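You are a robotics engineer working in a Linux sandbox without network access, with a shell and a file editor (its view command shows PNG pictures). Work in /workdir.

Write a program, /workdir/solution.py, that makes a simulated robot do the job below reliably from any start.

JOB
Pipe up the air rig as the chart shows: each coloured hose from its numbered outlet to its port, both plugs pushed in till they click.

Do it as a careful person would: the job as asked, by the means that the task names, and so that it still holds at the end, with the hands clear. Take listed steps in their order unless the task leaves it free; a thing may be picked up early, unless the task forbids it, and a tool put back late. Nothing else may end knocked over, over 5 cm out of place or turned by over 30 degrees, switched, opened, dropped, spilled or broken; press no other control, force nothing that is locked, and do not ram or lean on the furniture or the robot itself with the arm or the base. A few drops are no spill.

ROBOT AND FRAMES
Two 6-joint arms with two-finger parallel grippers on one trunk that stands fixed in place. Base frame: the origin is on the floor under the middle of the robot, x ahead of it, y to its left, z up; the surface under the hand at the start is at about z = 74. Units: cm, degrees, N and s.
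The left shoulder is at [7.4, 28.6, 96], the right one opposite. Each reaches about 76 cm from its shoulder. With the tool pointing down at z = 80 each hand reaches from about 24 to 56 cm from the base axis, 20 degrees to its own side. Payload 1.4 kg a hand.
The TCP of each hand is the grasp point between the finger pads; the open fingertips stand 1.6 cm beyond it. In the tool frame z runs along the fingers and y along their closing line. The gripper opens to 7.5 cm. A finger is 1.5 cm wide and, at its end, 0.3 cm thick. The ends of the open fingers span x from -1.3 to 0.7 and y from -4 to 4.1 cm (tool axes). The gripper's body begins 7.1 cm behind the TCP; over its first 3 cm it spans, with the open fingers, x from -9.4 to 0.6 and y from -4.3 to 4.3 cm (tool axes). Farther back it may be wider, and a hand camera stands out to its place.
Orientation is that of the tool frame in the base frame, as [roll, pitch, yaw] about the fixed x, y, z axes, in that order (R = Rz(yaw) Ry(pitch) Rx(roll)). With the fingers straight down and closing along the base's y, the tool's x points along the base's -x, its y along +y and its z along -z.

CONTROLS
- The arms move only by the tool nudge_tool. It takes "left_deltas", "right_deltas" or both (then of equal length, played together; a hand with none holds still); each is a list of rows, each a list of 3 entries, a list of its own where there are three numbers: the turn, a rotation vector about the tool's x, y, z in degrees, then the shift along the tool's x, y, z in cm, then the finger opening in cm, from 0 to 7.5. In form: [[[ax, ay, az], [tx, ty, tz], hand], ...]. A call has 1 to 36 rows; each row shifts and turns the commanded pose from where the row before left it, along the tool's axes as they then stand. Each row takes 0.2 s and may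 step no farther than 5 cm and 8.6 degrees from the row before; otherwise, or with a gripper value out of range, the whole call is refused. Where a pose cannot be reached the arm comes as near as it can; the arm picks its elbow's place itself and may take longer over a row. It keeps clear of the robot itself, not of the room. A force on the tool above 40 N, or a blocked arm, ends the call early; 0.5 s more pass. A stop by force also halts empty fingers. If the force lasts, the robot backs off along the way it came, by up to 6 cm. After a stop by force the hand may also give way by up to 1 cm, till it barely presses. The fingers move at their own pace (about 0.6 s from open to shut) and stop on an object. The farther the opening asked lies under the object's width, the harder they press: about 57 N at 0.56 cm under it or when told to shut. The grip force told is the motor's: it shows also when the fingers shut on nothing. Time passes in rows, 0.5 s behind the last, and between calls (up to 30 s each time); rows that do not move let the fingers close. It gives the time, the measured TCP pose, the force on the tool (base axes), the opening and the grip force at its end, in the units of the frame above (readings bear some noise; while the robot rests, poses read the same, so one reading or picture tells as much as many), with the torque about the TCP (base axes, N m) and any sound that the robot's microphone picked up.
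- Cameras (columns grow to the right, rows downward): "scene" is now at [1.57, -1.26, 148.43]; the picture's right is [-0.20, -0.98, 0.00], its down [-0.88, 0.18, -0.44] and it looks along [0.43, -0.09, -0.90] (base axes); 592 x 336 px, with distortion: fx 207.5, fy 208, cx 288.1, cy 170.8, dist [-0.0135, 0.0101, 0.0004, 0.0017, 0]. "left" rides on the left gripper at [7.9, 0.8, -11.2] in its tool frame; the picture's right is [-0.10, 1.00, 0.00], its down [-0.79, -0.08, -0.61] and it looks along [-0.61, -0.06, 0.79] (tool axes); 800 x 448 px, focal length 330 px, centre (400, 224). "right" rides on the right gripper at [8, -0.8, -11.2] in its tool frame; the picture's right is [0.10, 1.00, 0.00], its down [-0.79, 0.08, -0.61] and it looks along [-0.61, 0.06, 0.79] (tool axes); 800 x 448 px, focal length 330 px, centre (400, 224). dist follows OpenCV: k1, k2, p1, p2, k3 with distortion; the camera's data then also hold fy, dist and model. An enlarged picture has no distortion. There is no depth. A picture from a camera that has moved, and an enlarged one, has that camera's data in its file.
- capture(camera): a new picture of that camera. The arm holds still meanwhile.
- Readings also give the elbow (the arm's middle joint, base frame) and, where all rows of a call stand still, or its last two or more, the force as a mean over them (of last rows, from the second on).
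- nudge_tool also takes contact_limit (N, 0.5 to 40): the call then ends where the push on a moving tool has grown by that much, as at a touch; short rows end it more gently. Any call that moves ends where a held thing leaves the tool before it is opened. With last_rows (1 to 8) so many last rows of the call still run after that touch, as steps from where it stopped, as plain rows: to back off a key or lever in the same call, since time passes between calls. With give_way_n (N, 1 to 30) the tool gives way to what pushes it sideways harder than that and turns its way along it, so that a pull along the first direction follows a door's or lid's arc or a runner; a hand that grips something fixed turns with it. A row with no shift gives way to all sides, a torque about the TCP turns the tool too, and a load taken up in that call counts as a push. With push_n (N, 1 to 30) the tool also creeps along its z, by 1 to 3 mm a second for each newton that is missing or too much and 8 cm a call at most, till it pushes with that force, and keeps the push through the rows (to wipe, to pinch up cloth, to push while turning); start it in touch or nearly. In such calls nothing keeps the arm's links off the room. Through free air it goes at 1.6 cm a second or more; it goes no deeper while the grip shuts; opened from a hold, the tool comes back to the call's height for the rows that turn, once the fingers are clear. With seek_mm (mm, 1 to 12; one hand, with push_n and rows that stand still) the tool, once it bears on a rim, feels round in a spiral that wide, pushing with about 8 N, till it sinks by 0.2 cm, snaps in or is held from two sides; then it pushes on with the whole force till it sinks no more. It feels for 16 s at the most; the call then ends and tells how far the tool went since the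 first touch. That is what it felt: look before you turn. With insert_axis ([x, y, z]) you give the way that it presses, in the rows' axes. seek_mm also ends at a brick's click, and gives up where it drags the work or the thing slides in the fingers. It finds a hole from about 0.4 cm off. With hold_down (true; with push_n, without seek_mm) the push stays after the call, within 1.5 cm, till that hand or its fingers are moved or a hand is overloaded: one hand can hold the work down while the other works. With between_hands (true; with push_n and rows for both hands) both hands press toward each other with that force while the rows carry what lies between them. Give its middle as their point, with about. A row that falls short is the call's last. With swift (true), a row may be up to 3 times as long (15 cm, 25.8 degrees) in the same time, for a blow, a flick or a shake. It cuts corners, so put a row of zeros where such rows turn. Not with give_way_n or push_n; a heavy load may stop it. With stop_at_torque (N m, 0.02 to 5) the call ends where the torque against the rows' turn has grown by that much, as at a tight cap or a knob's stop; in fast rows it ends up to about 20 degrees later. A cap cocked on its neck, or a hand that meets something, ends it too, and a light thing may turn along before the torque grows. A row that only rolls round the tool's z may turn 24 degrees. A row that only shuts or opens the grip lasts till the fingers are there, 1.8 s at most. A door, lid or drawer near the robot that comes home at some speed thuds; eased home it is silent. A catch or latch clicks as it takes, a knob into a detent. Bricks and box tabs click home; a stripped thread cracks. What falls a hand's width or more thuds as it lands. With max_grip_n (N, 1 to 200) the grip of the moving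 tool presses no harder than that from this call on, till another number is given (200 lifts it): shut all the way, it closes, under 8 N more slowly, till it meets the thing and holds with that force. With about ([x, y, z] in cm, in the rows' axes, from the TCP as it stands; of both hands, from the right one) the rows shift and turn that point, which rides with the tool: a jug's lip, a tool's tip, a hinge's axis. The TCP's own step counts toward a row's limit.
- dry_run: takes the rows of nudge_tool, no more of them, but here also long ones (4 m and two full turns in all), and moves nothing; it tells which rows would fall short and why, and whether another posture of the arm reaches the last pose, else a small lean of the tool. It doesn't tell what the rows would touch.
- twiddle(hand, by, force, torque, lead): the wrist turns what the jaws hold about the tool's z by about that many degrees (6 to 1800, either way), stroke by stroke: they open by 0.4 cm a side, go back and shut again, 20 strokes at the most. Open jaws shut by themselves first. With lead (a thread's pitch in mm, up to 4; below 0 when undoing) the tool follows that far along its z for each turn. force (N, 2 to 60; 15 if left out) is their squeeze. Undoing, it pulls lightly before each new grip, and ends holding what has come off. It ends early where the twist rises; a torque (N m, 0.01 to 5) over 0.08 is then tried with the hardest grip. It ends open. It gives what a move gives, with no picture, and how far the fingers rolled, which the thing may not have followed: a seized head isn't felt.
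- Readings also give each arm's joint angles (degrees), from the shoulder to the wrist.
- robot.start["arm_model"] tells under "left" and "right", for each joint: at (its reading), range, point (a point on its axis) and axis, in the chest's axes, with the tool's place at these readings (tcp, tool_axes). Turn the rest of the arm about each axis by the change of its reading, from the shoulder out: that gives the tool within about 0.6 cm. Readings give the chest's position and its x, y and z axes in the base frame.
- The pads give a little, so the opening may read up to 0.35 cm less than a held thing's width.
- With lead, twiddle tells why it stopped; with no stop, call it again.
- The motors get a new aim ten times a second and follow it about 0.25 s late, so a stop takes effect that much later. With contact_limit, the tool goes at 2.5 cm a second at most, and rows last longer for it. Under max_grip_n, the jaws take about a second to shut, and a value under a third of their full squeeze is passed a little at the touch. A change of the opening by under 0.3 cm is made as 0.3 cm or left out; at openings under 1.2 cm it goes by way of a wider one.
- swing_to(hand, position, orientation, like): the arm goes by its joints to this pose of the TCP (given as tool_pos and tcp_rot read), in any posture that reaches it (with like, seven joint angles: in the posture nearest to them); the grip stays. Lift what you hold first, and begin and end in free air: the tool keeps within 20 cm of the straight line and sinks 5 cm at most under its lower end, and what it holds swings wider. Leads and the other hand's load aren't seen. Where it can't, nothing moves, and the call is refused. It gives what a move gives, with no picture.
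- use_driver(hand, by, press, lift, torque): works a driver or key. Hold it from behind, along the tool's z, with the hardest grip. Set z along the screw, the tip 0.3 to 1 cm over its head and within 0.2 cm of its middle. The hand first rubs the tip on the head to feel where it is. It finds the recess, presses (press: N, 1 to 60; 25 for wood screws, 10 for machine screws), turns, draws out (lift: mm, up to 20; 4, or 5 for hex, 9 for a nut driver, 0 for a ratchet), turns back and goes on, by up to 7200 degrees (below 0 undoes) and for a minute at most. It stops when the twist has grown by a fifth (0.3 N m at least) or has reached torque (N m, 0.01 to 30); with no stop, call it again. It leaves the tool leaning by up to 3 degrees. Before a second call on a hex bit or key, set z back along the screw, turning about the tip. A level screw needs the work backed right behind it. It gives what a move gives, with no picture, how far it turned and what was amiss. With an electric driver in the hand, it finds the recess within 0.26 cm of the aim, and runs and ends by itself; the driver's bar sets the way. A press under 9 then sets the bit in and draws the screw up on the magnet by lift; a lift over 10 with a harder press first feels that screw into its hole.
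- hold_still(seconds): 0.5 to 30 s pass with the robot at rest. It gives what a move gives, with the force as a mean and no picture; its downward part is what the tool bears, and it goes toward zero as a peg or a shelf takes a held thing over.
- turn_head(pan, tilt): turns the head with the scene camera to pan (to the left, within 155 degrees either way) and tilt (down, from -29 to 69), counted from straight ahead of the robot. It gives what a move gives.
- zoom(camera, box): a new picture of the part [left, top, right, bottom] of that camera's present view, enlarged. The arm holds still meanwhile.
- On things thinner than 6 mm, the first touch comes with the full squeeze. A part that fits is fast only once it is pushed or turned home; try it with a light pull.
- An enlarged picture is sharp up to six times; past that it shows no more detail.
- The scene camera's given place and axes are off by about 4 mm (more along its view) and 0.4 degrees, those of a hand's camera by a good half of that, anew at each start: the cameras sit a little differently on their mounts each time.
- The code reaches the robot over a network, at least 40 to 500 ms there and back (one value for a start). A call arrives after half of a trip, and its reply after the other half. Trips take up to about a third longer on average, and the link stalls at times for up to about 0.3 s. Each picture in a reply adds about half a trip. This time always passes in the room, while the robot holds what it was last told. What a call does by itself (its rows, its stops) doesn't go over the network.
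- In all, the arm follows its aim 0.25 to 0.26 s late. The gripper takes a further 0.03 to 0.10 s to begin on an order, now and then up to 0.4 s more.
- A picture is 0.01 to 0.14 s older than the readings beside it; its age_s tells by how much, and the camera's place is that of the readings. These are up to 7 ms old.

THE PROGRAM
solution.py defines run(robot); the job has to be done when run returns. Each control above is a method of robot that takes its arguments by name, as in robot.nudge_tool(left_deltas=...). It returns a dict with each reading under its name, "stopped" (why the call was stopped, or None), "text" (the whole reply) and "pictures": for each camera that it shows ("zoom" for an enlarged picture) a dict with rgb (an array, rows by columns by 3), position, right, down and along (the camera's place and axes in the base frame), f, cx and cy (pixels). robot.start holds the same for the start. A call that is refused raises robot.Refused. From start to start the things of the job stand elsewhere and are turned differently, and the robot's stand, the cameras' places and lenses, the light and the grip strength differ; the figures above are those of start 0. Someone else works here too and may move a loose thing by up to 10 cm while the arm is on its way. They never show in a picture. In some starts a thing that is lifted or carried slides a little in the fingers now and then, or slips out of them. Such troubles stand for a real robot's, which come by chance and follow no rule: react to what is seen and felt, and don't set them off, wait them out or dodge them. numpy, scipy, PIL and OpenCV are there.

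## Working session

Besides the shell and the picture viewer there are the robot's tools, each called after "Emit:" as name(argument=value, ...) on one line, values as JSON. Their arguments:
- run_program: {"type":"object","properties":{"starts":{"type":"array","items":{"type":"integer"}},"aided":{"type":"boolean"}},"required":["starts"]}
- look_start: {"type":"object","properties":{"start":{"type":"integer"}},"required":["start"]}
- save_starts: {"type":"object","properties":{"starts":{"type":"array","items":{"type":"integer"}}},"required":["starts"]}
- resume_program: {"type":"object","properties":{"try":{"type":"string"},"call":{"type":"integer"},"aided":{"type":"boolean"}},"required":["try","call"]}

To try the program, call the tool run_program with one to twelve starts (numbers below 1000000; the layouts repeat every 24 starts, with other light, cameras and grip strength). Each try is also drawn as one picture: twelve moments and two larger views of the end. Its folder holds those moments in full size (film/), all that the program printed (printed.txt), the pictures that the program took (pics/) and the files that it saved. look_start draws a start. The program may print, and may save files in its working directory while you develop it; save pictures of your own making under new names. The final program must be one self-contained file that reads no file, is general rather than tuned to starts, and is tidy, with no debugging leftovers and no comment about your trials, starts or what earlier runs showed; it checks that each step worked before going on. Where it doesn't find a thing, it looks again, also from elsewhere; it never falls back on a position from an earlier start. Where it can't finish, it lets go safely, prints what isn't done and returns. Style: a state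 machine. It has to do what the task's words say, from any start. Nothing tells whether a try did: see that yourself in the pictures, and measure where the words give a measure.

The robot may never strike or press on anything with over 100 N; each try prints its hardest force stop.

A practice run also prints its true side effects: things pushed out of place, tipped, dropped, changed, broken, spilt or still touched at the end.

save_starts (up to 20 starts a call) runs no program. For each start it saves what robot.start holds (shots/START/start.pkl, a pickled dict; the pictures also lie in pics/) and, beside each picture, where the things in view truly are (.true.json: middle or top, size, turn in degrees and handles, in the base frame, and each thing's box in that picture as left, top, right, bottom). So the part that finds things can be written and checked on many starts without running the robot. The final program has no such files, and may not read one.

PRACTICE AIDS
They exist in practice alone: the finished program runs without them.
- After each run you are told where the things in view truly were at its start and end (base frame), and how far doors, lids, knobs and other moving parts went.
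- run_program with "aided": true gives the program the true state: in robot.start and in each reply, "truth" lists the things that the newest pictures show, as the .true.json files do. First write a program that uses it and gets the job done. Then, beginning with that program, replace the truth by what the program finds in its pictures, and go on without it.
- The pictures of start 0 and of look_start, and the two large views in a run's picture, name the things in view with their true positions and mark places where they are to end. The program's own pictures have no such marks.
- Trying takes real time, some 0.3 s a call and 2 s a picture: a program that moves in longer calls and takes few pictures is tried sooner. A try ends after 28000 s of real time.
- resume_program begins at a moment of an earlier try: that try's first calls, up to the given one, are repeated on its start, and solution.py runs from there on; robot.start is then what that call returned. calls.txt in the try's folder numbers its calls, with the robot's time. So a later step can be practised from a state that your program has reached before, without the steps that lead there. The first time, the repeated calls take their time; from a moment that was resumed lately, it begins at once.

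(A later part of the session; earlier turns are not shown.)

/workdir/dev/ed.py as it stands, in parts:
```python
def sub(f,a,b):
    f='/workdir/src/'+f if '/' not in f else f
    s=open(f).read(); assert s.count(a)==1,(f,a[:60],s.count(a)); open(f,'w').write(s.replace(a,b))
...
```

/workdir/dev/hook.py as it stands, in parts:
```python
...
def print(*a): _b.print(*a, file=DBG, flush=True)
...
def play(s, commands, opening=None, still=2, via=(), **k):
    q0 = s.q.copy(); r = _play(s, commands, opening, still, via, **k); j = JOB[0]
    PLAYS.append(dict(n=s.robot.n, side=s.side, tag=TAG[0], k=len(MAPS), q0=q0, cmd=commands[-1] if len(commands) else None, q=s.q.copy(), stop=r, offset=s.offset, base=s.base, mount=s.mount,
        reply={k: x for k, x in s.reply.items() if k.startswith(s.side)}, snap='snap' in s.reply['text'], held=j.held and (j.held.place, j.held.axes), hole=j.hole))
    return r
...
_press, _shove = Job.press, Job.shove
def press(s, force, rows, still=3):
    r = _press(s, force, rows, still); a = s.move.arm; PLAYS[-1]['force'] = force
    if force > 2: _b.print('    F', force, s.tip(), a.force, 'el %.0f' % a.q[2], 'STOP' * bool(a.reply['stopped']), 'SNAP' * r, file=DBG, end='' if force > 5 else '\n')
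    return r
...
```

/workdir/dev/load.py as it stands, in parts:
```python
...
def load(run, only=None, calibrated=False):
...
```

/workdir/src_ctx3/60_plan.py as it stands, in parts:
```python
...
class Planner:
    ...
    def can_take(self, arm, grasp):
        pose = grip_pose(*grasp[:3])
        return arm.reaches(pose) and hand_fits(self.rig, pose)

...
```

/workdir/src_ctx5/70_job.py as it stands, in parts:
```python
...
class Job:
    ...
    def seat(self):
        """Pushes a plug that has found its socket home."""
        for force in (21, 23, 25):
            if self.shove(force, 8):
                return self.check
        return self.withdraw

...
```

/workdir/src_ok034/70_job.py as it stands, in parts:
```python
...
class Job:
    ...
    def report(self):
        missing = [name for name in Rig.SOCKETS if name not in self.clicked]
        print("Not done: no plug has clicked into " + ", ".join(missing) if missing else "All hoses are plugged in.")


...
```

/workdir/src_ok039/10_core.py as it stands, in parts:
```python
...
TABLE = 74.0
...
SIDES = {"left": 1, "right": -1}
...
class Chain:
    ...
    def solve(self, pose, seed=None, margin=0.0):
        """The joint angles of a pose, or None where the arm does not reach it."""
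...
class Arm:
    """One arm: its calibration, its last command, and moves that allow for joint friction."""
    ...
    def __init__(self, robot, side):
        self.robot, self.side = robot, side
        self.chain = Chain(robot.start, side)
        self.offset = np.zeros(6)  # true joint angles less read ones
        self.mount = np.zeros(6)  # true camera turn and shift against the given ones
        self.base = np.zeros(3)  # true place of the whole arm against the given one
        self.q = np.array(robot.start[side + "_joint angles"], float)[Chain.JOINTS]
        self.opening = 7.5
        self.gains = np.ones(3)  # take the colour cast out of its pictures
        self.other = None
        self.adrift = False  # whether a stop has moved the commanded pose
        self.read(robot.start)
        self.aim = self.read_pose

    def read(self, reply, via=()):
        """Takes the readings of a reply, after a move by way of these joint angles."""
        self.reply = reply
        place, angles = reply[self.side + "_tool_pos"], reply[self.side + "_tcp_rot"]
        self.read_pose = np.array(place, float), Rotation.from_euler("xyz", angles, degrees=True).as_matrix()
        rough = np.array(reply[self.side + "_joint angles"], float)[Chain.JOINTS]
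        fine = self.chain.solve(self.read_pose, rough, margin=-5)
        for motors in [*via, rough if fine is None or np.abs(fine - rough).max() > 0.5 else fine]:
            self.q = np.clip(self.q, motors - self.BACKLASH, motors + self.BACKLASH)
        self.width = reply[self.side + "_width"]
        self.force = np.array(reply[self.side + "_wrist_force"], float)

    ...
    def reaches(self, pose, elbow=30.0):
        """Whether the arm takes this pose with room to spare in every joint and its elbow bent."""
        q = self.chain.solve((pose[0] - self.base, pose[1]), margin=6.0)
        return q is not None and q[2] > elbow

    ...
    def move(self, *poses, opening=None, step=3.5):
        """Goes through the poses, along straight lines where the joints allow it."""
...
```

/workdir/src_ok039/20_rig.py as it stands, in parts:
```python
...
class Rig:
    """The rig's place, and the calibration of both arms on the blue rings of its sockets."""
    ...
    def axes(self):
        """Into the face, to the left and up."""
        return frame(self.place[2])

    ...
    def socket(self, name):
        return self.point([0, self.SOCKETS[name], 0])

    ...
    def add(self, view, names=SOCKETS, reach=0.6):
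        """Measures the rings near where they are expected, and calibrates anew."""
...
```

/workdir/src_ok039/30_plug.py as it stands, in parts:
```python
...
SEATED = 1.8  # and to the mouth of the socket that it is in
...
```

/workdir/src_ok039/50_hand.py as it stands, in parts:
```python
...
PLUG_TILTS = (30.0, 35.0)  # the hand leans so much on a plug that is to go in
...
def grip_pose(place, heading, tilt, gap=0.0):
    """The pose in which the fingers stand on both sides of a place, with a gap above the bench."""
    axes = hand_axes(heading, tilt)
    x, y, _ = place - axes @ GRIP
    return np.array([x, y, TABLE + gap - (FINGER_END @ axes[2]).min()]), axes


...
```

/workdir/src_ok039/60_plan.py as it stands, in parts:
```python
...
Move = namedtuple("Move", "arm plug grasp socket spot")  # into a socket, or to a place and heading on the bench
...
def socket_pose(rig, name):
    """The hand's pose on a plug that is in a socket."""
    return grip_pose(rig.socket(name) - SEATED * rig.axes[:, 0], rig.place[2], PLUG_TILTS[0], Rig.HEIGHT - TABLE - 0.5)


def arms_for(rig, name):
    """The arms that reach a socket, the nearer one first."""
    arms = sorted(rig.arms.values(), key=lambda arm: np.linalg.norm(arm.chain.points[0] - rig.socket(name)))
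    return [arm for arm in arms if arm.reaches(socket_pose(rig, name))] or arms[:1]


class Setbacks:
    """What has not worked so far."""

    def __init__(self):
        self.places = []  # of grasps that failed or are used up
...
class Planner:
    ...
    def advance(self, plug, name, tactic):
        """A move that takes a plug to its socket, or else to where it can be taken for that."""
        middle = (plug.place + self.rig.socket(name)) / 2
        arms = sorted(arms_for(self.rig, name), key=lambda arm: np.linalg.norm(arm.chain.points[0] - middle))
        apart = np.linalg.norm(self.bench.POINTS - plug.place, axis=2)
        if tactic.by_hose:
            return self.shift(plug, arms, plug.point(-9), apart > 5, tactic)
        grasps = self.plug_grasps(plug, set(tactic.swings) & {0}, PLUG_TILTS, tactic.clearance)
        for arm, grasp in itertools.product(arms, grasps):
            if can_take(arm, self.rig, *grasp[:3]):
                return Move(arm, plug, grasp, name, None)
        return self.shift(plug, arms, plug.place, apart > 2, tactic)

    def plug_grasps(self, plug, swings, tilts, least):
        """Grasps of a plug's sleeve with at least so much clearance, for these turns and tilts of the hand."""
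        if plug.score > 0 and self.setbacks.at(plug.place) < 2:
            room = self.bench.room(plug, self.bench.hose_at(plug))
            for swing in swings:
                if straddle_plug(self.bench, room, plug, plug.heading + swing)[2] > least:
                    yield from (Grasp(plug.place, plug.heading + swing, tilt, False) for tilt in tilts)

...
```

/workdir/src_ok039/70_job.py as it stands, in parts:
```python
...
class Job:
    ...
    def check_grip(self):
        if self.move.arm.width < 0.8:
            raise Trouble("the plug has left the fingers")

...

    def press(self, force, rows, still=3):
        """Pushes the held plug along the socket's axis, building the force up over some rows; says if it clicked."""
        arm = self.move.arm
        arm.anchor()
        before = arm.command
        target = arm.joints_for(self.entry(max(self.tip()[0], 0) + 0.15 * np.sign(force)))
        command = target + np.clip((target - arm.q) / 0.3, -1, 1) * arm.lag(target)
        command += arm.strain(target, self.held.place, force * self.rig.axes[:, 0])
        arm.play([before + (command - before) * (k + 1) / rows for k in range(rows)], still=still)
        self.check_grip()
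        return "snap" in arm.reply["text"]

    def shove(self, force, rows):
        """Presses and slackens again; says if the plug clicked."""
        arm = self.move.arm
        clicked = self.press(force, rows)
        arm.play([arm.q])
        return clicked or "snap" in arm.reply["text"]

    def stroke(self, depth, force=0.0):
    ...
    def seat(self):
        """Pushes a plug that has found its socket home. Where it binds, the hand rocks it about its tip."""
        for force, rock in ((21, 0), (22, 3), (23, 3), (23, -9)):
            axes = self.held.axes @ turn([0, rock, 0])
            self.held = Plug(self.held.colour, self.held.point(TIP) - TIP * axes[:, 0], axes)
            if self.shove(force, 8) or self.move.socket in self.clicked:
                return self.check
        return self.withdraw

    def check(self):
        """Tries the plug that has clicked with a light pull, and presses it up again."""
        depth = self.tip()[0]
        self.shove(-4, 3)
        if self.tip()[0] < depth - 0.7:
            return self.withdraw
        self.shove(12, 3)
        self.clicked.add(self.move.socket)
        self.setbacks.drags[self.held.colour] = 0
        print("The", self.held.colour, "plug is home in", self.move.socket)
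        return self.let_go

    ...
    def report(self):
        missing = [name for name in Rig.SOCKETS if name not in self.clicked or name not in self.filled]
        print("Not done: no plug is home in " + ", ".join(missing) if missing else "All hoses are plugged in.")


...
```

```bash
cd /workdir/dev; cat > t_elbow.py <<'E'
import glob,pickle,re,sys
import numpy as np
src=''.join(open(f).read() for f in sorted(glob.glob('../src/*.py')))
exec(src)
class R:
    def __init__(s,st): s.start=st
seen={}
for f in sorted(glob.glob('../runs/03[4578]_*/log.pkl')):
    st=int(re.search(r'start(\d+)',f).group(1))
    if st%24 in seen: continue
    L=pickle.load(open(f,'rb')); r=R(L['start'])
    arms={s:Arm(r,s) for s in SIDES}
    for e in L['log']:
        a=arms[e['side']]; a.offset,a.base=e['offset'],e['base']
    rig=Rig(arms); rig.place=L['log'][-1]['rig']
    out=[]
    for n in Rig.SOCKETS:
        row=[]
        for s,a in arms.items():
            els=[]
            for t in (30,35):
                p=grip_pose(rig.socket(n) - SEATED * rig.axes[:, 0], rig.place[2], t, Rig.HEIGHT - TABLE - 0.5)
                q=a.chain.solve((p[0]-a.base,p[1]),margin=6)
                els.append(0 if q is None else int(q[2]))
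            row.append(els)
        if any(25<e[0]<56 for e in row) : out.append((n,row))
    seen[st%24]=(np.round(rig.place,1),out)
for k in sorted(seen): print(k,*seen[k])
E
OMP_NUM_THREADS=1 python t_elbow.py
```

```text
0 [47.8 -4.6 -0.4] [('LID UP', [[112, 117], [26, 42]]), ('5', [[36, 49], [113, 118]])]
1 [47.2  5.7  0.1] [('2', [[110, 115], [53, 62]])]
2 [47.9  5.1 -0.7] [('2', [[106, 112], [55, 63]])]
3 [53.6 10.6 -0. ] [('4', [[85, 92], [45, 56]])]
4 [48.8  5.5 -0.3] [('1', [[108, 114], [28, 44]]), ('2', [[103, 109], [55, 64]])]
5 [48.  -0.3 -0.7] [('LID DOWN', [[112, 118], [28, 43]])]
6 [52.9 10.  -0.6] [('4', [[87, 94], [49, 59]])]
7 [53.4 15.5  0. ] [('5', [[90, 97], [31, 47]]), ('SWING OVER', [[55, 64], [81, 88]])]
8 [52.5  5.6 -0.1] [('2', [[93, 99], [34, 48]]), ('CLAMP SHUT', [[36, 50], [94, 100]])]
9 [53.5  0.2 -0.2] [('1', [[86, 93], [40, 52]]), ('4', [[55, 64], [82, 89]]), ('5', [[33, 48], [90, 96]])]
10 [53.9  6.2  0.5] [('3', [[87, 93], [39, 52]]), ('CLAMP SHUT', [[40, 53], [84, 91]])]
11 [47.5  5.6 -0.3] [('1', [[113, 119], [32, 46]])]
12 [52.7 15.7  0.1] [('5', [[90, 97], [40, 52]])]
13 [52.7 15.7  0. ] [('5', [[90, 96], [41, 53]]), ('SWING OVER', [[55, 64], [86, 92]])]
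14 [48.1  5.8  0.2] [('2', [[109, 114], [48, 58]])]
15 [52.8 15.5  0. ] [('5', [[90, 97], [40, 52]]), ('SWING OVER', [[55, 64], [85, 92]])]
16 [53.6 16.   0.2] [('5', [[89, 96], [27, 45]]), ('SWING OVER', [[54, 64], [80, 87]])]
17 [52.4 10.8 -0.1] [('4', [[88, 95], [51, 61]])]
18 [48.   1.5  0.9] [('CLAMP SHUT', [[35, 48], [110, 116]])]
19 [53.4 15.1 -0.4] [('5', [[91, 98], [28, 46]])]
20 [47.2 15.7  0. ] [('4', [[113, 118], [43, 53]])]
21 [47.3  5.4 -0.1] [('1', [[114, 120], [35, 48]])]
22 [48.1 -4.5 -0.2] [('5', [[38, 50], [110, 115]])]
23 [47.1  5.8 -0. ] [('1', [[113, 119], [36, 48]])]
```

```bash
cd /workdir; grep -h -A6 "t35 .*-> [A-Z0-9]" runs/03[4578]_*/dbg.txt | grep -E "^#|held|poke" | cut -c1-150 | head -60; grep -h "t30 .*-> [A-Z0-9]" runs/03[4578]_*/dbg.txt | wc -l;  grep -h "t35 .*-> [A-Z0-9]" runs/03[4578]_*/dbg.txt | wc -l
```

```text
#1 call 101 t 179 n=8 cpu 0.5 right black [43.47 10.84] h21 t35  -> CLAMP SHUT
  held [ 0.22 -0.03  0.96] pitch -0.7 score 0.46 hole [-0.06 -0.07] tip [-2.55  0.12 -0.03]
    poke 0 [ 0.21 -0.05  0.18] lead [-0.06  0.14]
#2 call 117 t 207 n=9 cpu 0.5 left blue [43.1   5.08] h-16 t35  -> 1
  held [-0.07  0.    1.15] pitch -0.7 score 0.51 hole [-0.01 -0.04] tip [-2.33  0.07 -0.09]
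    poke 0 [0.05 0.11 0.23] lead [-0.03  0.18]
#5 call 252 t 490 n=8 cpu 0.1 left red [42.76 -2.52] h-11 t35  -> 2
  held [-0.18 -0.02  1.26] pitch -0.9 score 0.48 hole [ 0.07 -0.03] tip [-2.06 -0.12 -0.  ]
    poke 0 [0.03 0.07 0.16] lead [0.01 0.04]
#11 call 518 t 1019 n=3 cpu 0.0 right yellow [24.4  23.96] h133 t35  -> SWING OVER
  held [ 0.01 -0.01  1.11] pitch -1.1 score 0.53 hole [ 0.14 -0.07] tip [-2.36 -0.25 -0.11]
    poke 0 [ 0.04 -0.07  0.25] lead [0.12 0.18]
#2 call 119 t 190 n=10 cpu 0.5 left blue [43.42  4.49] h-1 t35  -> 1
  held [-0.45 -0.01  1.5 ] pitch 1.4 score 0.50 hole [ 0.04 -0.09] tip [-1.71  0.01  0.  ]
    poke 0 [0.28 0.02 0.2 ] lead [-0.08  0.16]
#4 call 202 t 421 n=8 cpu 0.0 right red [ 44.06 -10.94] h-25 t35  -> 2
  held [-0.15 -0.01  1.29] pitch -0.3 score 0.45 hole [0.11 0.13] tip [-2.16 -0.46 -0.47]
    poke 0 [ 0.2 -0.1  0.2] lead [0.31 0.34]
#2 call 120 t 214 n=10 cpu 0.0 left blue [48.86  6.21] h-3 t35  -> 1
  held [-0.1   0.02  1.16] pitch -0.2 score 0.52 hole [0.1  0.03] tip [-2.38  0.07 -0.3 ]
    poke 0 [0.16 0.04 0.25] lead [-0.17  0.38]
#3 call 164 t 297 n=9 cpu 0.0 left blue [48.1  -0.54] h-4 t35  -> LID DOWN
  held [-0.37  0.01  1.42] pitch -0.2 score 0.48 hole [0.11 0.01] tip [-1.94 -0.1  -0.22]
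    poke 0 [ 0.32 -0.01  0.15] lead [-0.01  0.26]
#3 call 151 t 245 n=10 cpu 0.0 left blue [48.92  6.21] h-3 t35  -> 1
  held [-0.47 -0.01  1.52] pitch 0.3 score 0.50 hole [0.09 0.01] tip [-1.92 -0.08 -0.33]
    poke 0 [0.24 0.01 0.28] lead [-0.04  0.36]
#4 call 193 t 320 n=9 cpu 0.0 left blue [48.24 -0.84] h-5 t35  -> LID DOWN
  held [0.   0.01 1.14] pitch -0.5 score 0.52 hole [ 0.06 -0.04] tip [-2.33 -0.09 -0.23]
    poke 0 [0.19 0.04 0.23] lead [0.   0.31]
#4 call 207 t 387 n=8 cpu 0.0 left red [48.82  9.39] h-9 t35  -> 2
  held [-0.35 -0.03  1.42] pitch 0.4 score 0.47 hole [ 0.06 -0.12] tip [-1.97 -0.07 -0.08]
    poke 0 [0.18 0.02 0.2 ] lead [-0.06  0.25]
#7 call 301 t 520 n=8 cpu 0.0 left red [42.88 -2.69] h-12 t35  -> 2
  held [-0.07 -0.01  1.18] pitch 0.1 score 0.50 hole [ 0.04 -0.01] tip [-2.27  0.06  0.08]
    poke 0 [-0.16  0.02 -0.34] lead [-0.1   0.02]
  held [-0.09 -0.02  1.22] pitch -0.2 score 0.51 hole [ 0.06 -0.  ] tip [-1.84 -0.17  0.45]
    poke 1 [0.01 0.01 0.37] lead [-0.12  0.49]
#18 call 719 t 1345 n=1 cpu 0.1 right green [ 43.82 -33.88] h-48 t35  -> 5
  held [-0.49  0.    1.41] pitch -0.9 score 0.39 hole [ 0.16 -0.05] tip [-1.91 -0.45 -0.1 ]
    poke 0 [ 0.16 -0.09  0.2 ] lead [0.22 0.22]
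#6 call 247 t 412 n=10 cpu 0.0 left blue [43.58  4.52] h-1 t35  -> 1
  held [-0.16 -0.01  1.13] pitch -0.5 score 0.49 hole [ 0.03 -0.03] tip [-2.27 -0.13  0.01]
    poke 0 [0.1  0.05 0.2 ] lead [0.07 0.14]
#7 call 291 t 491 n=9 cpu 0.0 left blue [42.73 -1.55] h-23 t35  -> LID DOWN
  held [-0.15  0.02  1.2 ] pitch -0.2 score 0.46 hole [ 0.09 -0.1 ] tip [-2.11 -0.23 -0.01]
    poke 0 [0.17 0.07 0.22] lead [0.14 0.2 ]
#4 call 152 t 310 n=10 cpu 0.0 left blue [43.06  5.12] h-16 t35  -> 1
  held [ 0.02 -0.02  1.03] pitch -0.3 score 0.53 hole [ 0.06 -0.07] tip [-2.43 -0.07 -0.11]
    poke 0 [0.12 0.1  0.22] lead [-0.02  0.3 ]
389
16
```

```bash
cd /workdir/dev; cat > e40.py <<'E'
from ed import *
sub('10_core.py','''        self.adrift = False  # whether a stop has moved the commanded pose
''','''        self.adrift = False  # whether a stop has moved the commanded pose
        self.clicks = 0  # how many it has heard
''')
sub('10_core.py','''        self.reply = reply
        place, angles''','''        self.reply = reply
        self.clicks += "snap" in reply.get("text", "")
        place, angles''')
sub('60_plan.py','''    return [arm for arm in arms if arm.reaches(socket_pose(rig, name))] or arms[:1]
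''','''    return [arm for arm in arms if arm.reaches(socket_pose(rig, name))] or arms[:1]


def tilts_for(arm, rig, name):
    """The hand's tilts for a socket, the better one first: leaning more spares an arm that has to stretch."""
    return PLUG_TILTS if arm.reaches(socket_pose(rig, name), elbow=50) else PLUG_TILTS[::-1]
''')
sub('60_plan.py','''        grasps = self.plug_grasps(plug, set(tactic.swings) & {0}, PLUG_TILTS, tactic.clearance)
        for arm, grasp in itertools.product(arms, grasps):
            if can_take(arm, self.rig, *grasp[:3]):
                return Move(arm, plug, grasp, name, None)
''','''        swings = set(tactic.swings) & {0}
        for arm in arms:
            for grasp in self.plug_grasps(plug, swings, tilts_for(arm, self.rig, name), tactic.clearance):
                if can_take(arm, self.rig, *grasp[:3]):
                    return Move(arm, plug, grasp, name, None)
''')
sub('70_job.py','''    def press(self, force, rows, still=3):
        """Pushes the held plug along the socket's axis, building the force up over some rows; says if it clicked."""
''','''    def press(self, force, rows):
        """Pushes the held plug along the socket's axis, building the force up over some rows."""
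''')
sub('70_job.py','''for k in range(rows)], still=still)
        self.check_grip()
        return "snap" in arm.reply["text"]

    def shove(self, force, rows):
        """Presses and slackens again; says if the plug clicked."""
        arm = self.move.arm
        clicked = self.press(force, rows)
        arm.play([arm.q])
        return clicked or "snap" in arm.reply["text"]
''','''for k in range(rows)], still=3)

    def shove(self, force, rows):
        """Presses and slackens again; says if the plug has clicked."""
        arm = self.move.arm
        heard = arm.clicks
        self.press(force, rows)
        arm.play([arm.q])
        if arm.clicks > heard:
            self.clicked.add(self.move.socket)
        self.check_grip()
        return self.move.socket in self.clicked
''')
sub('70_job.py','''            if self.shove(force, 8) or self.move.socket in self.clicked:
''','''            if self.shove(force, 8):
''')
sub('70_job.py','''        self.shove(12, 3)
        self.clicked.add(self.move.socket)
''','''        self.shove(12, 3)
''')
sub('70_job.py','''"Not done: no plug is home in "''','''"Not done: no plug has clicked into "''')
s=open('hook.py').read()
s=s.replace("""def press(s, force, rows, still=3):
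    r = _press(s, force, rows, still); a = s.move.arm;""","""def press(s, force, rows):
    _press(s, force, rows); a = s.move.arm; r = 'snap' in a.reply['text'];""")
open('hook.py','w').write(s)
E
PYTHONPATH=. python e40.py; cd ..; sh dev/b.sh; awk 'length>120' src/*.py; grep -n "def press" -A3 dev/hook.py
```

```text
83:def press(s, force, rows):
84-    _press(s, force, rows); a = s.move.arm; r = 'snap' in a.reply['text']; PLAYS[-1]['force'] = force
85-    if force > 2: _b.print('    F', force, s.tip(), a.force, 'el %.0f' % a.q[2], 'STOP' * bool(a.reply['stopped']), 'SNAP' * r, file=DBG, end='' if force > 5 else '\n')
86-    return r
```

Emit:
run_program(starts=[151,160,163,152,153,144,155,162,165,166,167,154])

```text
start 151: the program ran to its end; ended at 1139 s after 653 calls; force stops 0; side effects: none; picture: runs/041_start151/film.png
truly, at the start (base frame, cm): blue air hose middle [32.7, 7.9, 74.3]; blue hose plug middle [42.9, 14.7, 74.6], turned -72.0 degrees; blue hose plug middle [44.2, 7.4, 74.6], turned -73.0 degrees; red air hose middle [34.1, -1.1, 74.3]; red hose plug middle [44.7, 1.3, 74.6], turned -99.0 degrees; red hose plug middle [46.2, -4.4, 74.6], turned -93.0 degrees; yellow air hose middle [38.0, 46.1, 74.3]; yellow hose plug middle [50.9, 50.6, 74.6], turned -86.0 degrees; yellow hose plug middle [51.3, 43.4, 74.6], turned -86.0 degrees; black air hose middle [35.9, 19.6, 74.3]; black hose plug middle [45.3, 27.0, 74.6], turned -69.0 degrees; black hose plug middle [47.9, 20.2, 74.6], turned -69.0 degrees; green air hose middle [53.8, -13.2, 74.4]; green hose plug middle [67.2, -10.6, 74.6], turned -128.0 degrees; green hose plug middle [62.8, -16.3, 74.6], turned -128.0 degrees
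truly, at the end (base frame, cm): blue air hose middle [41.9, 27.0, 75.9]; blue hose plug middle [52.4, 23.2, 77.6], turned -90.0 degrees; blue hose plug middle [52.4, 28.8, 77.6], turned -90.0 degrees; red air hose middle [42.9, 26.7, 76.2]; red hose plug middle [52.4, 19.4, 77.6], turned -90.0 degrees; red hose plug middle [52.4, 33.8, 77.6], turned -90.0 degrees; yellow air hose middle [42.2, 5.3, 76.1]; yellow hose plug middle [52.4, -4.8, 77.6], turned -90.0 degrees; yellow hose plug middle [52.4, 15.6, 77.6], turned -90.0 degrees; black air hose middle [42.3, 6.8, 75.8]; black hose plug middle [52.4, 1.8, 77.6], turned -90.0 degrees; black hose plug middle [52.4, 11.8, 77.6], turned -90.0 degrees; green air hose middle [42.6, -1.6, 76.2]; green hose plug middle [52.4, -9.8, 77.6], turned -90.0 degrees; green hose plug middle [52.4, 8.0, 77.6], turned -90.0 degrees
calls 653 t 1139.1 cpu 43.5 llll++++++++h++ 10

start 160: the program ran to its end; ended at 1475 s after 747 calls; force stops 0; side effects: none; picture: runs/041_start160/film.png
truly, at the start (base frame, cm): blue air hose middle [35.2, 12.2, 74.3]; blue hose plug middle [46.7, 15.3, 74.6], turned -92.0 degrees; blue hose plug middle [46.4, 8.1, 74.6], turned -92.0 degrees; red air hose middle [38.4, -3.9, 74.3]; red hose plug middle [49.5, 0.5, 74.6], turned -86.0 degrees; red hose plug middle [50.0, -6.7, 74.6], turned -86.0 degrees; yellow air hose middle [60.5, 51.8, 74.3]; yellow hose plug middle [73.6, 48.0, 74.6], turned -122.0 degrees; yellow hose plug middle [69.9, 41.8, 74.6], turned -122.0 degrees; black air hose middle [38.2, 25.6, 74.3]; black hose plug middle [48.3, 31.9, 74.6], turned -75.0 degrees; black hose plug middle [50.1, 25.0, 74.6], turned -75.0 degrees; green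 air hose middle [44.9, -23.0, 74.3]; green hose plug middle [57.3, -17.3, 74.6], turned -80.0 degrees; green hose plug middle [58.5, -24.4, 74.6], turned -80.0 degrees
truly, at the end (base frame, cm): blue air hose middle [41.8, 26.6, 76.0]; blue hose plug middle [52.4, 23.2, 77.6], turned -90.0 degrees; blue hose plug middle [52.4, 28.8, 77.6], turned -90.0 degrees; red air hose middle [43.0, 26.3, 76.2]; red hose plug middle [52.4, 19.4, 77.6], turned -91.0 degrees; red hose plug middle [52.4, 33.8, 77.6], turned -89.0 degrees; yellow air hose middle [42.2, 5.4, 76.2]; yellow hose plug middle [52.4, -4.8, 77.6], turned -90.0 degrees; yellow hose plug middle [52.4, 15.6, 77.6], turned -90.0 degrees; black air hose middle [41.3, 6.8, 75.8]; black hose plug middle [52.4, 11.8, 77.6], turned -90.0 degrees; black hose plug middle [52.4, 1.8, 77.6], turned -90.0 degrees; green air hose middle [41.6, -0.8, 76.2]; green hose plug middle [52.4, -9.8, 77.6], turned -90.0 degrees; green hose plug middle [52.4, 8.0, 77.6], turned -90.0 degrees
calls 747 t 1475.3 cpu 48.2 ll++.++.+lPl+hR++l+l+ 10

start 163: the program ran to its end; ended at 1034 s after 596 calls; force stops 0; side effects: none; picture: runs/041_start163/film.png
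truly, at the start (base frame, cm): blue air hose middle [36.5, 8.4, 74.3]; blue hose plug middle [46.2, 15.4, 74.6], turned -71.0 degrees; blue hose plug middle [48.5, 8.6, 74.6], turned -71.0 degrees; red air hose middle [36.2, -4.5, 74.3]; red hose plug middle [46.7, 1.1, 74.6], turned -80.0 degrees; red hose plug middle [48.0, -6.0, 74.6], turned -80.0 degrees; yellow air hose middle [45.3, 48.3, 74.3]; yellow hose plug middle [58.7, 45.8, 74.6], turned -116.0 degrees; black air hose middle [39.1, 31.2, 74.3]; black hose plug middle [50.8, 29.0, 74.6], turned -118.0 degrees; black hose plug middle [47.4, 22.7, 74.6], turned -118.0 degrees; green air hose middle [37.5, -16.1, 74.3]; green hose plug middle [50.6, -19.9, 74.6], turned -121.0 degrees; green hose plug middle [46.9, -26.1, 74.6], turned -121.0 degrees
truly, at the end (base frame, cm): blue air hose middle [41.9, 27.0, 75.9]; blue hose plug middle [52.4, 23.2, 77.6], turned -90.0 degrees; blue hose plug middle [52.4, 28.8, 77.6], turned -90.0 degrees; red air hose middle [42.9, 26.6, 76.2]; red hose plug middle [52.4, 19.4, 77.6], turned -90.0 degrees; red hose plug middle [52.4, 33.8, 77.6], turned -90.0 degrees; yellow air hose middle [42.1, 5.3, 76.2]; yellow hose plug middle [52.4, -4.8, 77.6], turned -90.0 degrees; yellow hose plug middle [52.4, 15.6, 77.6], turned -90.0 degrees; black air hose middle [42.3, 6.8, 75.8]; black hose plug middle [52.4, 1.8, 77.6], turned -90.0 degrees; black hose plug middle [52.4, 11.8, 77.6], turned -90.0 degrees; green air hose middle [41.5, -1.1, 76.1]; green hose plug middle [52.4, -9.8, 77.6], turned -90.0 degrees; green hose plug middle [52.4, 8.0, 77.6], turned -90.0 degrees
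calls 596 t 1034.2 cpu 38.1 l++l+++.+l++++ 10

start 152: the program ran to its end; ended at 1589 s after 909 calls; force stops 0; side effects: none; picture: runs/041_start152/film.png
truly, at the start (base frame, cm): blue air hose middle [38.9, 3.7, 74.3]; blue hose plug middle [50.6, 6.4, 74.6], turned -94.0 degrees; blue hose plug middle [50.0, -0.8, 74.6], turned -94.0 degrees; red air hose middle [25.9, -4.3, 74.3]; red hose plug middle [35.9, 3.3, 74.7], turned -67.0 degrees; red hose plug middle [37.6, -5.2, 74.6], turned -75.0 degrees; yellow air hose middle [54.4, 32.3, 74.3]; yellow hose plug middle [64.5, 41.4, 74.6], turned -64.0 degrees; yellow hose plug middle [67.7, 34.9, 74.6], turned -64.0 degrees; black air hose middle [39.7, 13.8, 74.3]; black hose plug middle [47.1, 23.1, 74.6], turned -56.0 degrees; black hose plug middle [51.2, 17.2, 74.6], turned -56.0 degrees; green air hose middle [33.4, -27.8, 74.3]; green hose plug middle [47.0, -26.6, 74.6], turned -100.0 degrees; green hose plug middle [45.8, -33.7, 74.6], turned -100.0 degrees
truly, at the end (base frame, cm): blue air hose middle [41.8, 15.2, 75.9]; blue hose plug middle [52.4, 13.2, 77.6], turned -90.0 degrees; blue hose plug middle [52.4, 18.8, 77.6], turned -89.0 degrees; red air hose middle [41.4, 16.6, 76.1]; red hose plug middle [52.4, 23.8, 77.6], turned -90.0 degrees; red hose plug middle [52.4, 9.4, 77.6], turned -90.0 degrees; yellow air hose middle [41.4, -3.3, 77.0]; yellow hose plug middle [52.4, -14.8, 77.6], turned -91.0 degrees; yellow hose plug middle [52.4, 5.6, 77.6], turned -90.0 degrees; black air hose middle [41.2, -3.9, 76.1]; black hose plug middle [52.4, 1.8, 77.6], turned -90.0 degrees; black hose plug middle [52.4, -8.2, 77.6], turned -90.0 degrees; green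 air hose middle [41.4, -10.9, 76.5]; green hose plug middle [52.4, -19.8, 77.6], turned -90.0 degrees; green hose plug middle [52.4, -2.0, 77.6], turned -90.0 degrees
calls 909 t 1588.8 cpu 62.8 lll++hll+..++llll+h+l.+++ 10

start 153: the program ran to its end; ended at 1229 s after 642 calls; force stops 1, the hardest at 40 N; side effects: none; picture: runs/041_start153/film.png
truly, at the start (base frame, cm): blue air hose middle [37.8, 1.1, 74.3]; blue hose plug middle [49.6, -0.4, 74.6], turned -115.0 degrees; blue hose plug middle [46.6, -6.9, 74.6], turned -115.0 degrees; red air hose middle [37.9, -21.2, 74.3]; red hose plug middle [47.3, -14.0, 74.6], turned -68.0 degrees; red hose plug middle [49.5, -19.7, 74.6], turned -65.0 degrees; yellow air hose middle [48.9, 23.0, 74.3]; yellow hose plug middle [58.9, 31.2, 74.6], turned -56.0 degrees; black air hose middle [34.3, 16.9, 74.3]; black hose plug middle [46.2, 16.4, 74.6], turned -110.0 degrees; black hose plug middle [43.7, 9.6, 74.6], turned -110.0 degrees; green air hose middle [33.4, -32.7, 74.4]; green hose plug middle [46.0, -29.9, 74.6], turned 107.0 degrees; green hose plug middle [45.3, -36.8, 74.8], turned 62.0 degrees
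truly, at the end (base frame, cm): blue air hose middle [41.8, 11.8, 76.0]; blue hose plug middle [52.4, 8.2, 77.6], turned -90.0 degrees; blue hose plug middle [52.4, 13.8, 77.6], turned -90.0 degrees; red air hose middle [43.0, 11.5, 76.2]; red hose plug middle [52.4, 4.4, 77.6], turned -90.0 degrees; red hose plug middle [52.4, 18.8, 77.6], turned -89.0 degrees; yellow air hose middle [43.5, -11.8, 76.8]; yellow hose plug middle [52.4, -19.8, 77.6], turned 90.0 degrees; yellow hose plug middle [52.4, 0.6, 77.6], turned 90.0 degrees; black air hose middle [42.3, -8.3, 75.8]; black hose plug middle [52.4, -13.2, 77.6], turned -90.0 degrees; black hose plug middle [52.4, -3.2, 77.6], turned -90.0 degrees; green air hose middle [42.2, -14.5, 77.1]; green hose plug middle [52.4, -24.8, 77.6], turned 90.0 degrees; green hose plug middle [52.4, -7.0, 77.6], turned 90.0 degrees
calls 642 t 1228.8 cpu 45.3 lll+++++R+l++++ 10

start 144: the program ran to its end; ended at 1385 s after 685 calls; force stops 1, the hardest at 40 N; side effects: none; picture: runs/041_start144/film.png
truly, at the start (base frame, cm): blue air hose middle [27.2, -10.3, 74.3]; blue hose plug middle [37.5, -4.2, 74.6], turned -77.0 degrees; blue hose plug middle [39.2, -11.2, 74.6], turned -77.0 degrees; red air hose middle [30.0, -24.5, 74.3]; red hose plug middle [41.3, -20.8, 74.6], turned -90.0 degrees; red hose plug middle [41.4, -28.0, 74.6], turned -90.0 degrees; yellow air hose middle [29.3, 15.0, 74.3]; yellow hose plug middle [42.3, 19.2, 74.6], turned -87.0 degrees; yellow hose plug middle [42.6, 12.0, 74.6], turned -87.0 degrees; black air hose middle [33.9, 1.0, 74.3]; black hose plug middle [44.9, 2.7, 74.6], turned -89.0 degrees; black hose plug middle [45.0, -4.5, 74.6], turned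 -89.0 degrees; green air hose middle [42.5, -37.7, 74.3]; green hose plug middle [56.1, -39.2, 74.6], turned -112.0 degrees; green hose plug middle [53.5, -45.9, 74.6], turned -112.0 degrees
truly, at the end (base frame, cm): blue air hose middle [36.7, 6.5, 76.0]; blue hose plug middle [47.4, 3.2, 77.6], turned -90.0 degrees; blue hose plug middle [47.4, 8.8, 77.6], turned -90.0 degrees; red air hose middle [38.2, 6.5, 76.2]; red hose plug middle [47.4, -0.6, 77.6], turned -90.0 degrees; red hose plug middle [47.4, 13.8, 77.6], turned -90.0 degrees; yellow air hose middle [37.1, -14.7, 76.2]; yellow hose plug middle [47.4, -24.8, 77.6], turned -90.0 degrees; yellow hose plug middle [47.4, -4.4, 77.6], turned -90.0 degrees; black air hose middle [37.5, -13.1, 75.8]; black hose plug middle [47.4, -18.2, 77.6], turned -90.0 degrees; black hose plug middle [47.4, -8.2, 77.6], turned -90.0 degrees; green air hose middle [36.5, -20.9, 76.1]; green hose plug middle [47.4, -29.8, 77.6], turned -90.0 degrees; green hose plug middle [47.4, -12.0, 77.6], turned -90.0 degrees
calls 685 t 1384.4 cpu 45.6 llll++++++++lh++ 10

start 155: the program ran to its end; ended at 1135 s after 620 calls; force stops 0; side effects: none; picture: runs/041_start155/film.png
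truly, at the start (base frame, cm): blue air hose middle [30.9, 6.9, 74.3]; blue hose plug middle [42.8, 6.0, 74.6], turned -112.0 degrees; blue hose plug middle [40.2, -0.7, 74.6], turned -112.0 degrees; red air hose middle [29.0, -17.8, 74.3]; red hose plug middle [37.5, -9.4, 74.6], turned -63.0 degrees; red hose plug middle [40.8, -15.8, 74.6], turned -63.0 degrees; yellow air hose middle [37.4, 29.4, 74.3]; yellow hose plug middle [46.4, 39.7, 74.6], turned -57.0 degrees; yellow hose plug middle [50.3, 33.6, 74.6], turned -56.0 degrees; black air hose middle [32.9, 19.9, 74.5]; black hose plug middle [44.3, 23.0, 74.7], turned -91.0 degrees; black hose plug middle [44.3, 16.2, 74.6], turned -92.0 degrees; green air hose middle [53.4, -25.4, 74.4]; green hose plug middle [64.6, -16.7, 74.6], turned -81.0 degrees; green hose plug middle [65.7, -23.8, 74.6], turned -81.0 degrees
truly, at the end (base frame, cm): blue air hose middle [36.7, 15.8, 76.0]; blue hose plug middle [47.4, 13.2, 77.6], turned -90.0 degrees; blue hose plug middle [47.4, 18.8, 77.6], turned -90.0 degrees; red air hose middle [38.1, 15.9, 76.3]; red hose plug middle [47.4, 9.4, 77.6], turned -90.0 degrees; red hose plug middle [47.4, 23.8, 77.6], turned -90.0 degrees; yellow air hose middle [39.1, -5.8, 76.7]; yellow hose plug middle [47.4, 5.6, 77.6], turned -90.0 degrees; yellow hose plug middle [47.4, -14.8, 77.6], turned -90.0 degrees; black air hose middle [37.6, -5.0, 75.9]; black hose plug middle [47.4, -8.2, 77.6], turned -90.0 degrees; black hose plug middle [47.4, 1.8, 77.6], turned -90.0 degrees; green air hose middle [36.3, -10.8, 76.5]; green hose plug middle [47.4, -19.8, 77.6], turned -90.0 degrees; green hose plug middle [47.4, -2.0, 77.6], turned -90.0 degrees
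calls 620 t 1135.3 cpu 39.2 lll+++.+++++h++ 10

start 162: the program ran to its end; ended at 1567 s after 805 calls; force stops 0; side effects: none; picture: runs/041_start162/film.png
truly, at the start (base frame, cm): blue air hose middle [29.3, -2.8, 74.3]; blue hose plug middle [40.8, 0.4, 74.6], turned -92.0 degrees; blue hose plug middle [40.5, -6.8, 74.6], turned -92.0 degrees; red air hose middle [28.5, -17.8, 74.3]; red hose plug middle [39.4, -13.0, 74.6], turned -84.0 degrees; red hose plug middle [40.2, -20.2, 74.6], turned -84.0 degrees; yellow air hose middle [36.1, 31.3, 74.3]; yellow hose plug middle [49.7, 29.9, 74.6], turned -111.0 degrees; yellow hose plug middle [47.1, 23.2, 74.6], turned -111.0 degrees; black air hose middle [32.6, 12.1, 74.3]; black hose plug middle [44.6, 12.5, 74.6], turned -105.0 degrees; black hose plug middle [42.6, 5.5, 74.6], turned -105.0 degrees; green air hose middle [28.6, -35.8, 74.3]; green hose plug middle [39.8, -27.9, 74.6], turned -70.0 degrees; green hose plug middle [42.3, -34.7, 74.6], turned -70.0 degrees; air chart middle [70.7, -8.7, 87.3], turned -93.0 degrees
truly, at the end (base frame, cm): blue air hose middle [37.6, 7.9, 76.2]; blue hose plug middle [47.4, 8.2, 77.6], turned -90.0 degrees; blue hose plug middle [47.4, 13.8, 77.6], turned -89.0 degrees; red air hose middle [39.2, 8.6, 77.3]; red hose plug middle [47.4, 4.4, 77.6], turned -90.0 degrees; red hose plug middle [47.4, 18.7, 77.6], turned -88.0 degrees; yellow air hose middle [43.6, -9.0, 77.6]; yellow hose plug middle [47.4, 0.6, 77.6], turned -89.0 degrees; yellow hose plug middle [47.4, -19.8, 77.6], turned 90.0 degrees; black air hose middle [37.3, -8.2, 75.9]; black hose plug middle [47.4, -13.2, 77.6], turned -90.0 degrees; black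 hose plug middle [47.4, -3.2, 77.6], turned -89.0 degrees; green air hose middle [36.5, -16.1, 76.1]; green hose plug middle [47.4, -24.8, 77.6], turned -90.0 degrees; green hose plug middle [47.4, -7.0, 77.6], turned -90.0 degrees
calls 805 t 1566.6 cpu 56.3 llll++++.+++hhhl+..+W.+ 10

start 165: the program ran to its end; ended at 1386 s after 759 calls; force stops 0; side effects: none; picture: runs/041_start165/film.png
truly, at the start (base frame, cm): blue air hose middle [32.1, -5.2, 74.5]; blue hose plug middle [44.8, -2.1, 74.6], turned -89.0 degrees; blue hose plug middle [41.9, -10.6, 74.6], turned -95.0 degrees; red air hose middle [25.8, -4.3, 74.3]; red hose plug middle [36.8, 0.5, 74.6], turned -84.0 degrees; red hose plug middle [37.5, -6.5, 74.6], turned -85.0 degrees; yellow air hose middle [37.6, 27.7, 74.3]; yellow hose plug middle [47.8, 36.1, 74.6], turned -61.0 degrees; yellow hose plug middle [51.4, 29.8, 74.6], turned -61.0 degrees; black air hose middle [29.8, 17.4, 74.3]; black hose plug middle [40.4, 22.7, 74.6], turned -81.0 degrees; black hose plug middle [41.6, 15.6, 74.6], turned -81.0 degrees; green air hose middle [29.2, -23.4, 74.3]; green hose plug middle [42.4, -26.9, 74.6], turned -120.0 degrees; green hose plug middle [38.8, -33.1, 74.6], turned -120.0 degrees
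truly, at the end (base frame, cm): blue air hose middle [36.8, 16.7, 76.0]; blue hose plug middle [47.4, 13.2, 77.6], turned -90.0 degrees; blue hose plug middle [47.4, 18.8, 77.6], turned -90.0 degrees; red air hose middle [38.1, 16.5, 76.2]; red hose plug middle [47.4, 9.4, 77.6], turned -90.0 degrees; red hose plug middle [47.4, 23.8, 77.6], turned -90.0 degrees; yellow air hose middle [37.7, -4.8, 76.9]; yellow hose plug middle [47.4, 5.6, 77.6], turned -90.0 degrees; yellow hose plug middle [47.4, -14.8, 77.6], turned 87.0 degrees; black air hose middle [36.2, -3.6, 75.9]; black hose plug middle [47.4, 1.8, 77.6], turned -90.0 degrees; black hose plug middle [47.4, -8.2, 77.6], turned -90.0 degrees; green air hose middle [36.2, -10.6, 76.8]; green hose plug middle [47.4, -19.8, 77.6], turned -90.0 degrees; green hose plug middle [47.4, -2.0, 77.6], turned -90.0 degrees
calls 759 t 1386.2 cpu 54.9 lll++ll+.+l+l..++l+++ 10

start 166: the program ran to its end; ended at 1128 s after 682 calls; force stops 0; side effects: none; picture: runs/041_start166/film.png
truly, at the start (base frame, cm): blue air hose middle [33.6, -1.5, 74.5]; blue hose plug middle [44.2, 3.4, 74.6], turned -81.0 degrees; blue hose plug middle [45.3, -3.7, 74.6], turned -81.0 degrees; red air hose middle [31.1, -18.1, 74.3]; red hose plug middle [42.1, -13.7, 74.6], turned -86.0 degrees; red hose plug middle [42.7, -20.8, 74.6], turned -86.0 degrees; yellow air hose middle [31.3, 26.5, 74.3]; yellow hose plug middle [43.8, 32.0, 74.6], turned -82.0 degrees; yellow hose plug middle [44.8, 24.9, 74.6], turned -82.0 degrees; black air hose middle [28.0, 9.0, 74.3]; black hose plug middle [39.9, 8.2, 74.6], turned -111.0 degrees; black hose plug middle [37.3, 1.5, 74.6], turned -111.0 degrees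; green air hose middle [55.9, -36.4, 74.3]; green hose plug middle [69.2, -35.5, 74.6], turned -76.0 degrees
truly, at the end (base frame, cm): blue air hose middle [37.2, 5.9, 76.0]; blue hose plug middle [47.4, 3.2, 77.6], turned -90.0 degrees; blue hose plug middle [47.4, 8.8, 77.6], turned -90.0 degrees; red air hose middle [37.9, 6.8, 76.6]; red hose plug middle [47.4, -0.6, 77.6], turned -90.0 degrees; red hose plug middle [47.4, 13.8, 77.6], turned -90.0 degrees; yellow air hose middle [37.2, -14.8, 76.2]; yellow hose plug middle [47.4, -24.8, 77.6], turned -91.0 degrees; yellow hose plug middle [47.4, -4.4, 77.6], turned -90.0 degrees; black air hose middle [37.4, -13.3, 75.8]; black hose plug middle [47.4, -18.2, 77.6], turned -90.0 degrees; black hose plug middle [47.4, -8.2, 77.6], turned -90.0 degrees; green air hose middle [37.5, -19.1, 77.0]; green hose plug middle [47.4, -12.0, 77.6], turned -90.0 degrees
calls 682 t 1127.8 cpu 46.0 lllll++++++++h++ 10

start 167: the program ran to its end; ended at 1510 s after 750 calls; force stops 0; side effects: none; picture: runs/041_start167/film.png
truly, at the start (base frame, cm): blue air hose middle [34.2, 0.8, 74.3]; blue hose plug middle [45.6, 4.2, 74.6], turned -90.0 degrees; blue hose plug middle [45.5, -3.0, 74.6], turned -90.0 degrees; red air hose middle [31.6, -17.0, 74.3]; red hose plug middle [40.3, -8.9, 74.6], turned -65.0 degrees; red hose plug middle [43.4, -15.4, 74.6], turned -65.0 degrees; yellow air hose middle [44.3, 27.9, 74.3]; yellow hose plug middle [53.6, 37.2, 74.6], turned -54.0 degrees; yellow hose plug middle [57.8, 31.3, 74.6], turned -54.0 degrees; black air hose middle [29.9, 10.0, 74.3]; black hose plug middle [40.4, 15.8, 74.6], turned -78.0 degrees; black hose plug middle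 [41.8, 8.8, 74.6], turned -78.0 degrees; green air hose middle [57.0, -37.0, 74.3]; green hose plug middle [65.8, -26.6, 74.6], turned -55.0 degrees; green hose plug middle [69.9, -32.5, 74.6], turned -55.0 degrees
truly, at the end (base frame, cm): blue air hose middle [36.9, 17.0, 76.0]; blue hose plug middle [47.4, 13.2, 77.6], turned -90.0 degrees; blue hose plug middle [47.4, 18.8, 77.6], turned -90.0 degrees; red air hose middle [37.9, 16.7, 76.3]; red hose plug middle [47.4, 9.4, 77.6], turned -90.0 degrees; red hose plug middle [47.4, 23.8, 77.6], turned -90.0 degrees; yellow air hose middle [37.2, -4.8, 76.2]; yellow hose plug middle [47.4, -14.8, 77.6], turned -91.0 degrees; yellow hose plug middle [47.4, 5.6, 77.6], turned -90.0 degrees; black air hose middle [37.3, -3.2, 75.9]; black hose plug middle [47.4, -8.2, 77.6], turned -90.0 degrees; black hose plug middle [47.4, 1.8, 77.6], turned -90.0 degrees; green air hose middle [36.5, -11.0, 76.2]; green hose plug middle [47.4, -19.8, 77.6], turned -90.0 degrees; green hose plug middle [47.4, -2.0, 77.6], turned -90.0 degrees
calls 750 t 1510.2 cpu 49.3 lhlll+++++++l+ll++ 10

start 154: the program ran to its end; ended at 1378 s after 789 calls; force stops 0; side effects: none; picture: runs/041_start154/film.png
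truly, at the start (base frame, cm): blue air hose middle [37.8, 5.6, 74.3]; blue hose plug middle [50.4, 5.6, 74.6], turned -125.0 degrees; blue hose plug middle [46.3, -0.3, 74.6], turned -125.0 degrees; red air hose middle [36.8, -5.4, 74.3]; red hose plug middle [48.6, -7.3, 74.6], turned -117.0 degrees; red hose plug middle [45.3, -13.7, 74.6], turned -117.0 degrees; yellow air hose middle [36.8, 21.2, 74.3]; yellow hose plug middle [48.7, 27.9, 74.6], turned -76.0 degrees; yellow hose plug middle [50.4, 20.9, 74.6], turned -76.0 degrees; black air hose middle [30.1, 12.1, 74.4]; black hose plug middle [40.8, 16.3, 74.7], turned -84.0 degrees; black hose plug middle [42.1, 10.1, 74.6], turned -85.0 degrees; green air hose middle [43.2, -35.9, 74.3]; green hose plug middle [52.3, -25.7, 74.6], turned -57.0 degrees; green hose plug middle [56.3, -31.7, 74.6], turned -57.0 degrees
truly, at the end (base frame, cm): blue air hose middle [41.8, 16.7, 76.1]; blue hose plug middle [52.4, 13.2, 77.6], turned -90.0 degrees; blue hose plug middle [52.4, 18.8, 77.6], turned -90.0 degrees; red air hose middle [43.0, 16.5, 76.2]; red hose plug middle [52.4, 9.4, 77.6], turned -90.0 degrees; red hose plug middle [52.4, 23.8, 77.6], turned -89.0 degrees; yellow air hose middle [42.3, -4.9, 76.2]; yellow hose plug middle [52.4, -14.8, 77.6], turned -91.0 degrees; yellow hose plug middle [52.4, 5.6, 77.6], turned -90.0 degrees; black air hose middle [42.3, -3.3, 75.8]; black hose plug middle [52.4, -8.2, 77.6], turned -90.0 degrees; black hose plug middle [52.4, 1.8, 77.6], turned -90.0 degrees; green air hose middle [41.5, -11.0, 76.2]; green hose plug middle [52.4, -19.8, 77.6], turned -90.0 degrees; green hose plug middle [52.4, -2.0, 77.6], turned -90.0 degrees
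calls 789 t 1377.8 cpu 56.6 lllllll+++++++l+l++ 10
```

```bash
cd /workdir; for s in 151 160 163 152 153 144 155 162 165 166 167 154; do python - $s <<'E'
import sys,re
s=sys.argv[1]
t=open(f'runs/041_start{s}/dbg.txt').read()
for b in re.split(r'\n(?=#\d+ call)',t)[1:]:
    h=b.split('\n')[0]
    el=[int(x) for x in re.findall(r' el (\d+)',b)]
    pokes=b.count('poke')
    if (el and min(el)<58) or pokes>1 or 'Trouble' in b or 'put_back' in b:
        print(s,re.sub(r'call.*cpu \S+','',h),'pokes',pokes,'el',el and min(el),'TROUBLE'*('Trouble' in b),'PB'*('put_back' in b),'W'*('withdraw' in b))
E
done; grep -h -B1 -A1 "Trouble" runs/041_*/dbg.txt | cut -c1-200
```

```text
151 #11  left yellow [41.01 44.44] h64 t30  -> SWING OVER pokes 1 el 54   
151 #14  right green [ 47.93 -21.01] h-39 t35  -> 5 pokes 1 el 48   
160 #4  left red [49.25  0.64] h4 t35  -> 2 pokes 2 el 112   
160 #6  left black [42.52 44.27] h-45 t30  -> 4 pokes 2 el 94   
160 #8  left black r0.4 p-13 [38.98 30.86] h92 t30  -> CLAMP SHUT pokes 0 el []  PB 
160 #10  left yellow [53.93 58.63] h30 t15 HOSE -> (array([32.92, 66.66]), 1) pokes 0 el [] TROUBLE  
160 #12  left yellow [44.49 43.25] h50 t30  -> SWING OVER pokes 1 el 53   
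163 #7  left black [44.51 41.68] h65 t30  -> CLAMP SHUT pokes 2 el 80   
163 #10  left yellow [45.11 42.39] h50 t30  -> SWING OVER pokes 1 el 57   
163 #12  right green [ 45.2  -25.45] h-28 t35  -> 5 pokes 1 el 46   
152 #9  left red [37.3  14.38] h33 t30  -> LID UP pokes 3 el 111   
152 #19  right yellow [32.02 22.91] h71 t30  -> SWING OVER pokes 2 el 102   
153 #7  left black [45.36 21.99] h-5 t30  -> 4 pokes 1 el 52   
153 #8  right black [42.42 20.27] h56 t30  -> CLAMP SHUT pokes 0 el [] TROUBLE  
144 #8  left black [39.83 17.32] h-20 t30  -> 4 pokes 1 el 55   
155 #5  right red [35.69 -9.87] h27 t30  -> 2 pokes 1 el 57   
155 #6  left red [ 38.77 -10.56] h-50 t30  -> LID UP pokes 2 el 122   
162 #8  left black [39.87 22.76] h-18 t30  -> 4 pokes 2 el 76   
162 #9  left black [37.18 20.41] h54 t35  -> CLAMP SHUT pokes 1 el 55   
162 #16  right green [ 39.13 -27.17] h22 t30  -> SWING HOME pokes 3 el 120   
162 #17  right green [ 42.12 -33.68] h-7 t30  -> 5 pokes 2 el 97   W
165 #8  left red [36.93 -4.29] h-40 t30  -> LID UP pokes 2 el 123   
165 #12  right black [28.41 13.3 ] h116 t30  -> CLAMP SHUT pokes 3 el 104   
154 #12  left black [42.67 27.91] h43 t35  -> CLAMP SHUT pokes 1 el 54   
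  TB [('take_plug', 1762), ('grip_plug', 1739), ('shut_on', 1731), ('move', 241)] [55.12 80.52 25.4  42.48 89.61 -0.18]
Trouble: a move was stopped: stopped in row 3 (right hand): the force on the tool passed its limit at 40 N (the readings are from after the stop); the commanded pose is now the measured one
  > recover 369
--
  TB [('let_go', 1830), ('move', 241)] [-53.73  46.14  83.28  42.22  77.96 -54.3 ]
Trouble: a move was stopped: stopped in row 5 (left hand): the arm was blocked; the commanded pose is now the measured one
  > recover 486
```

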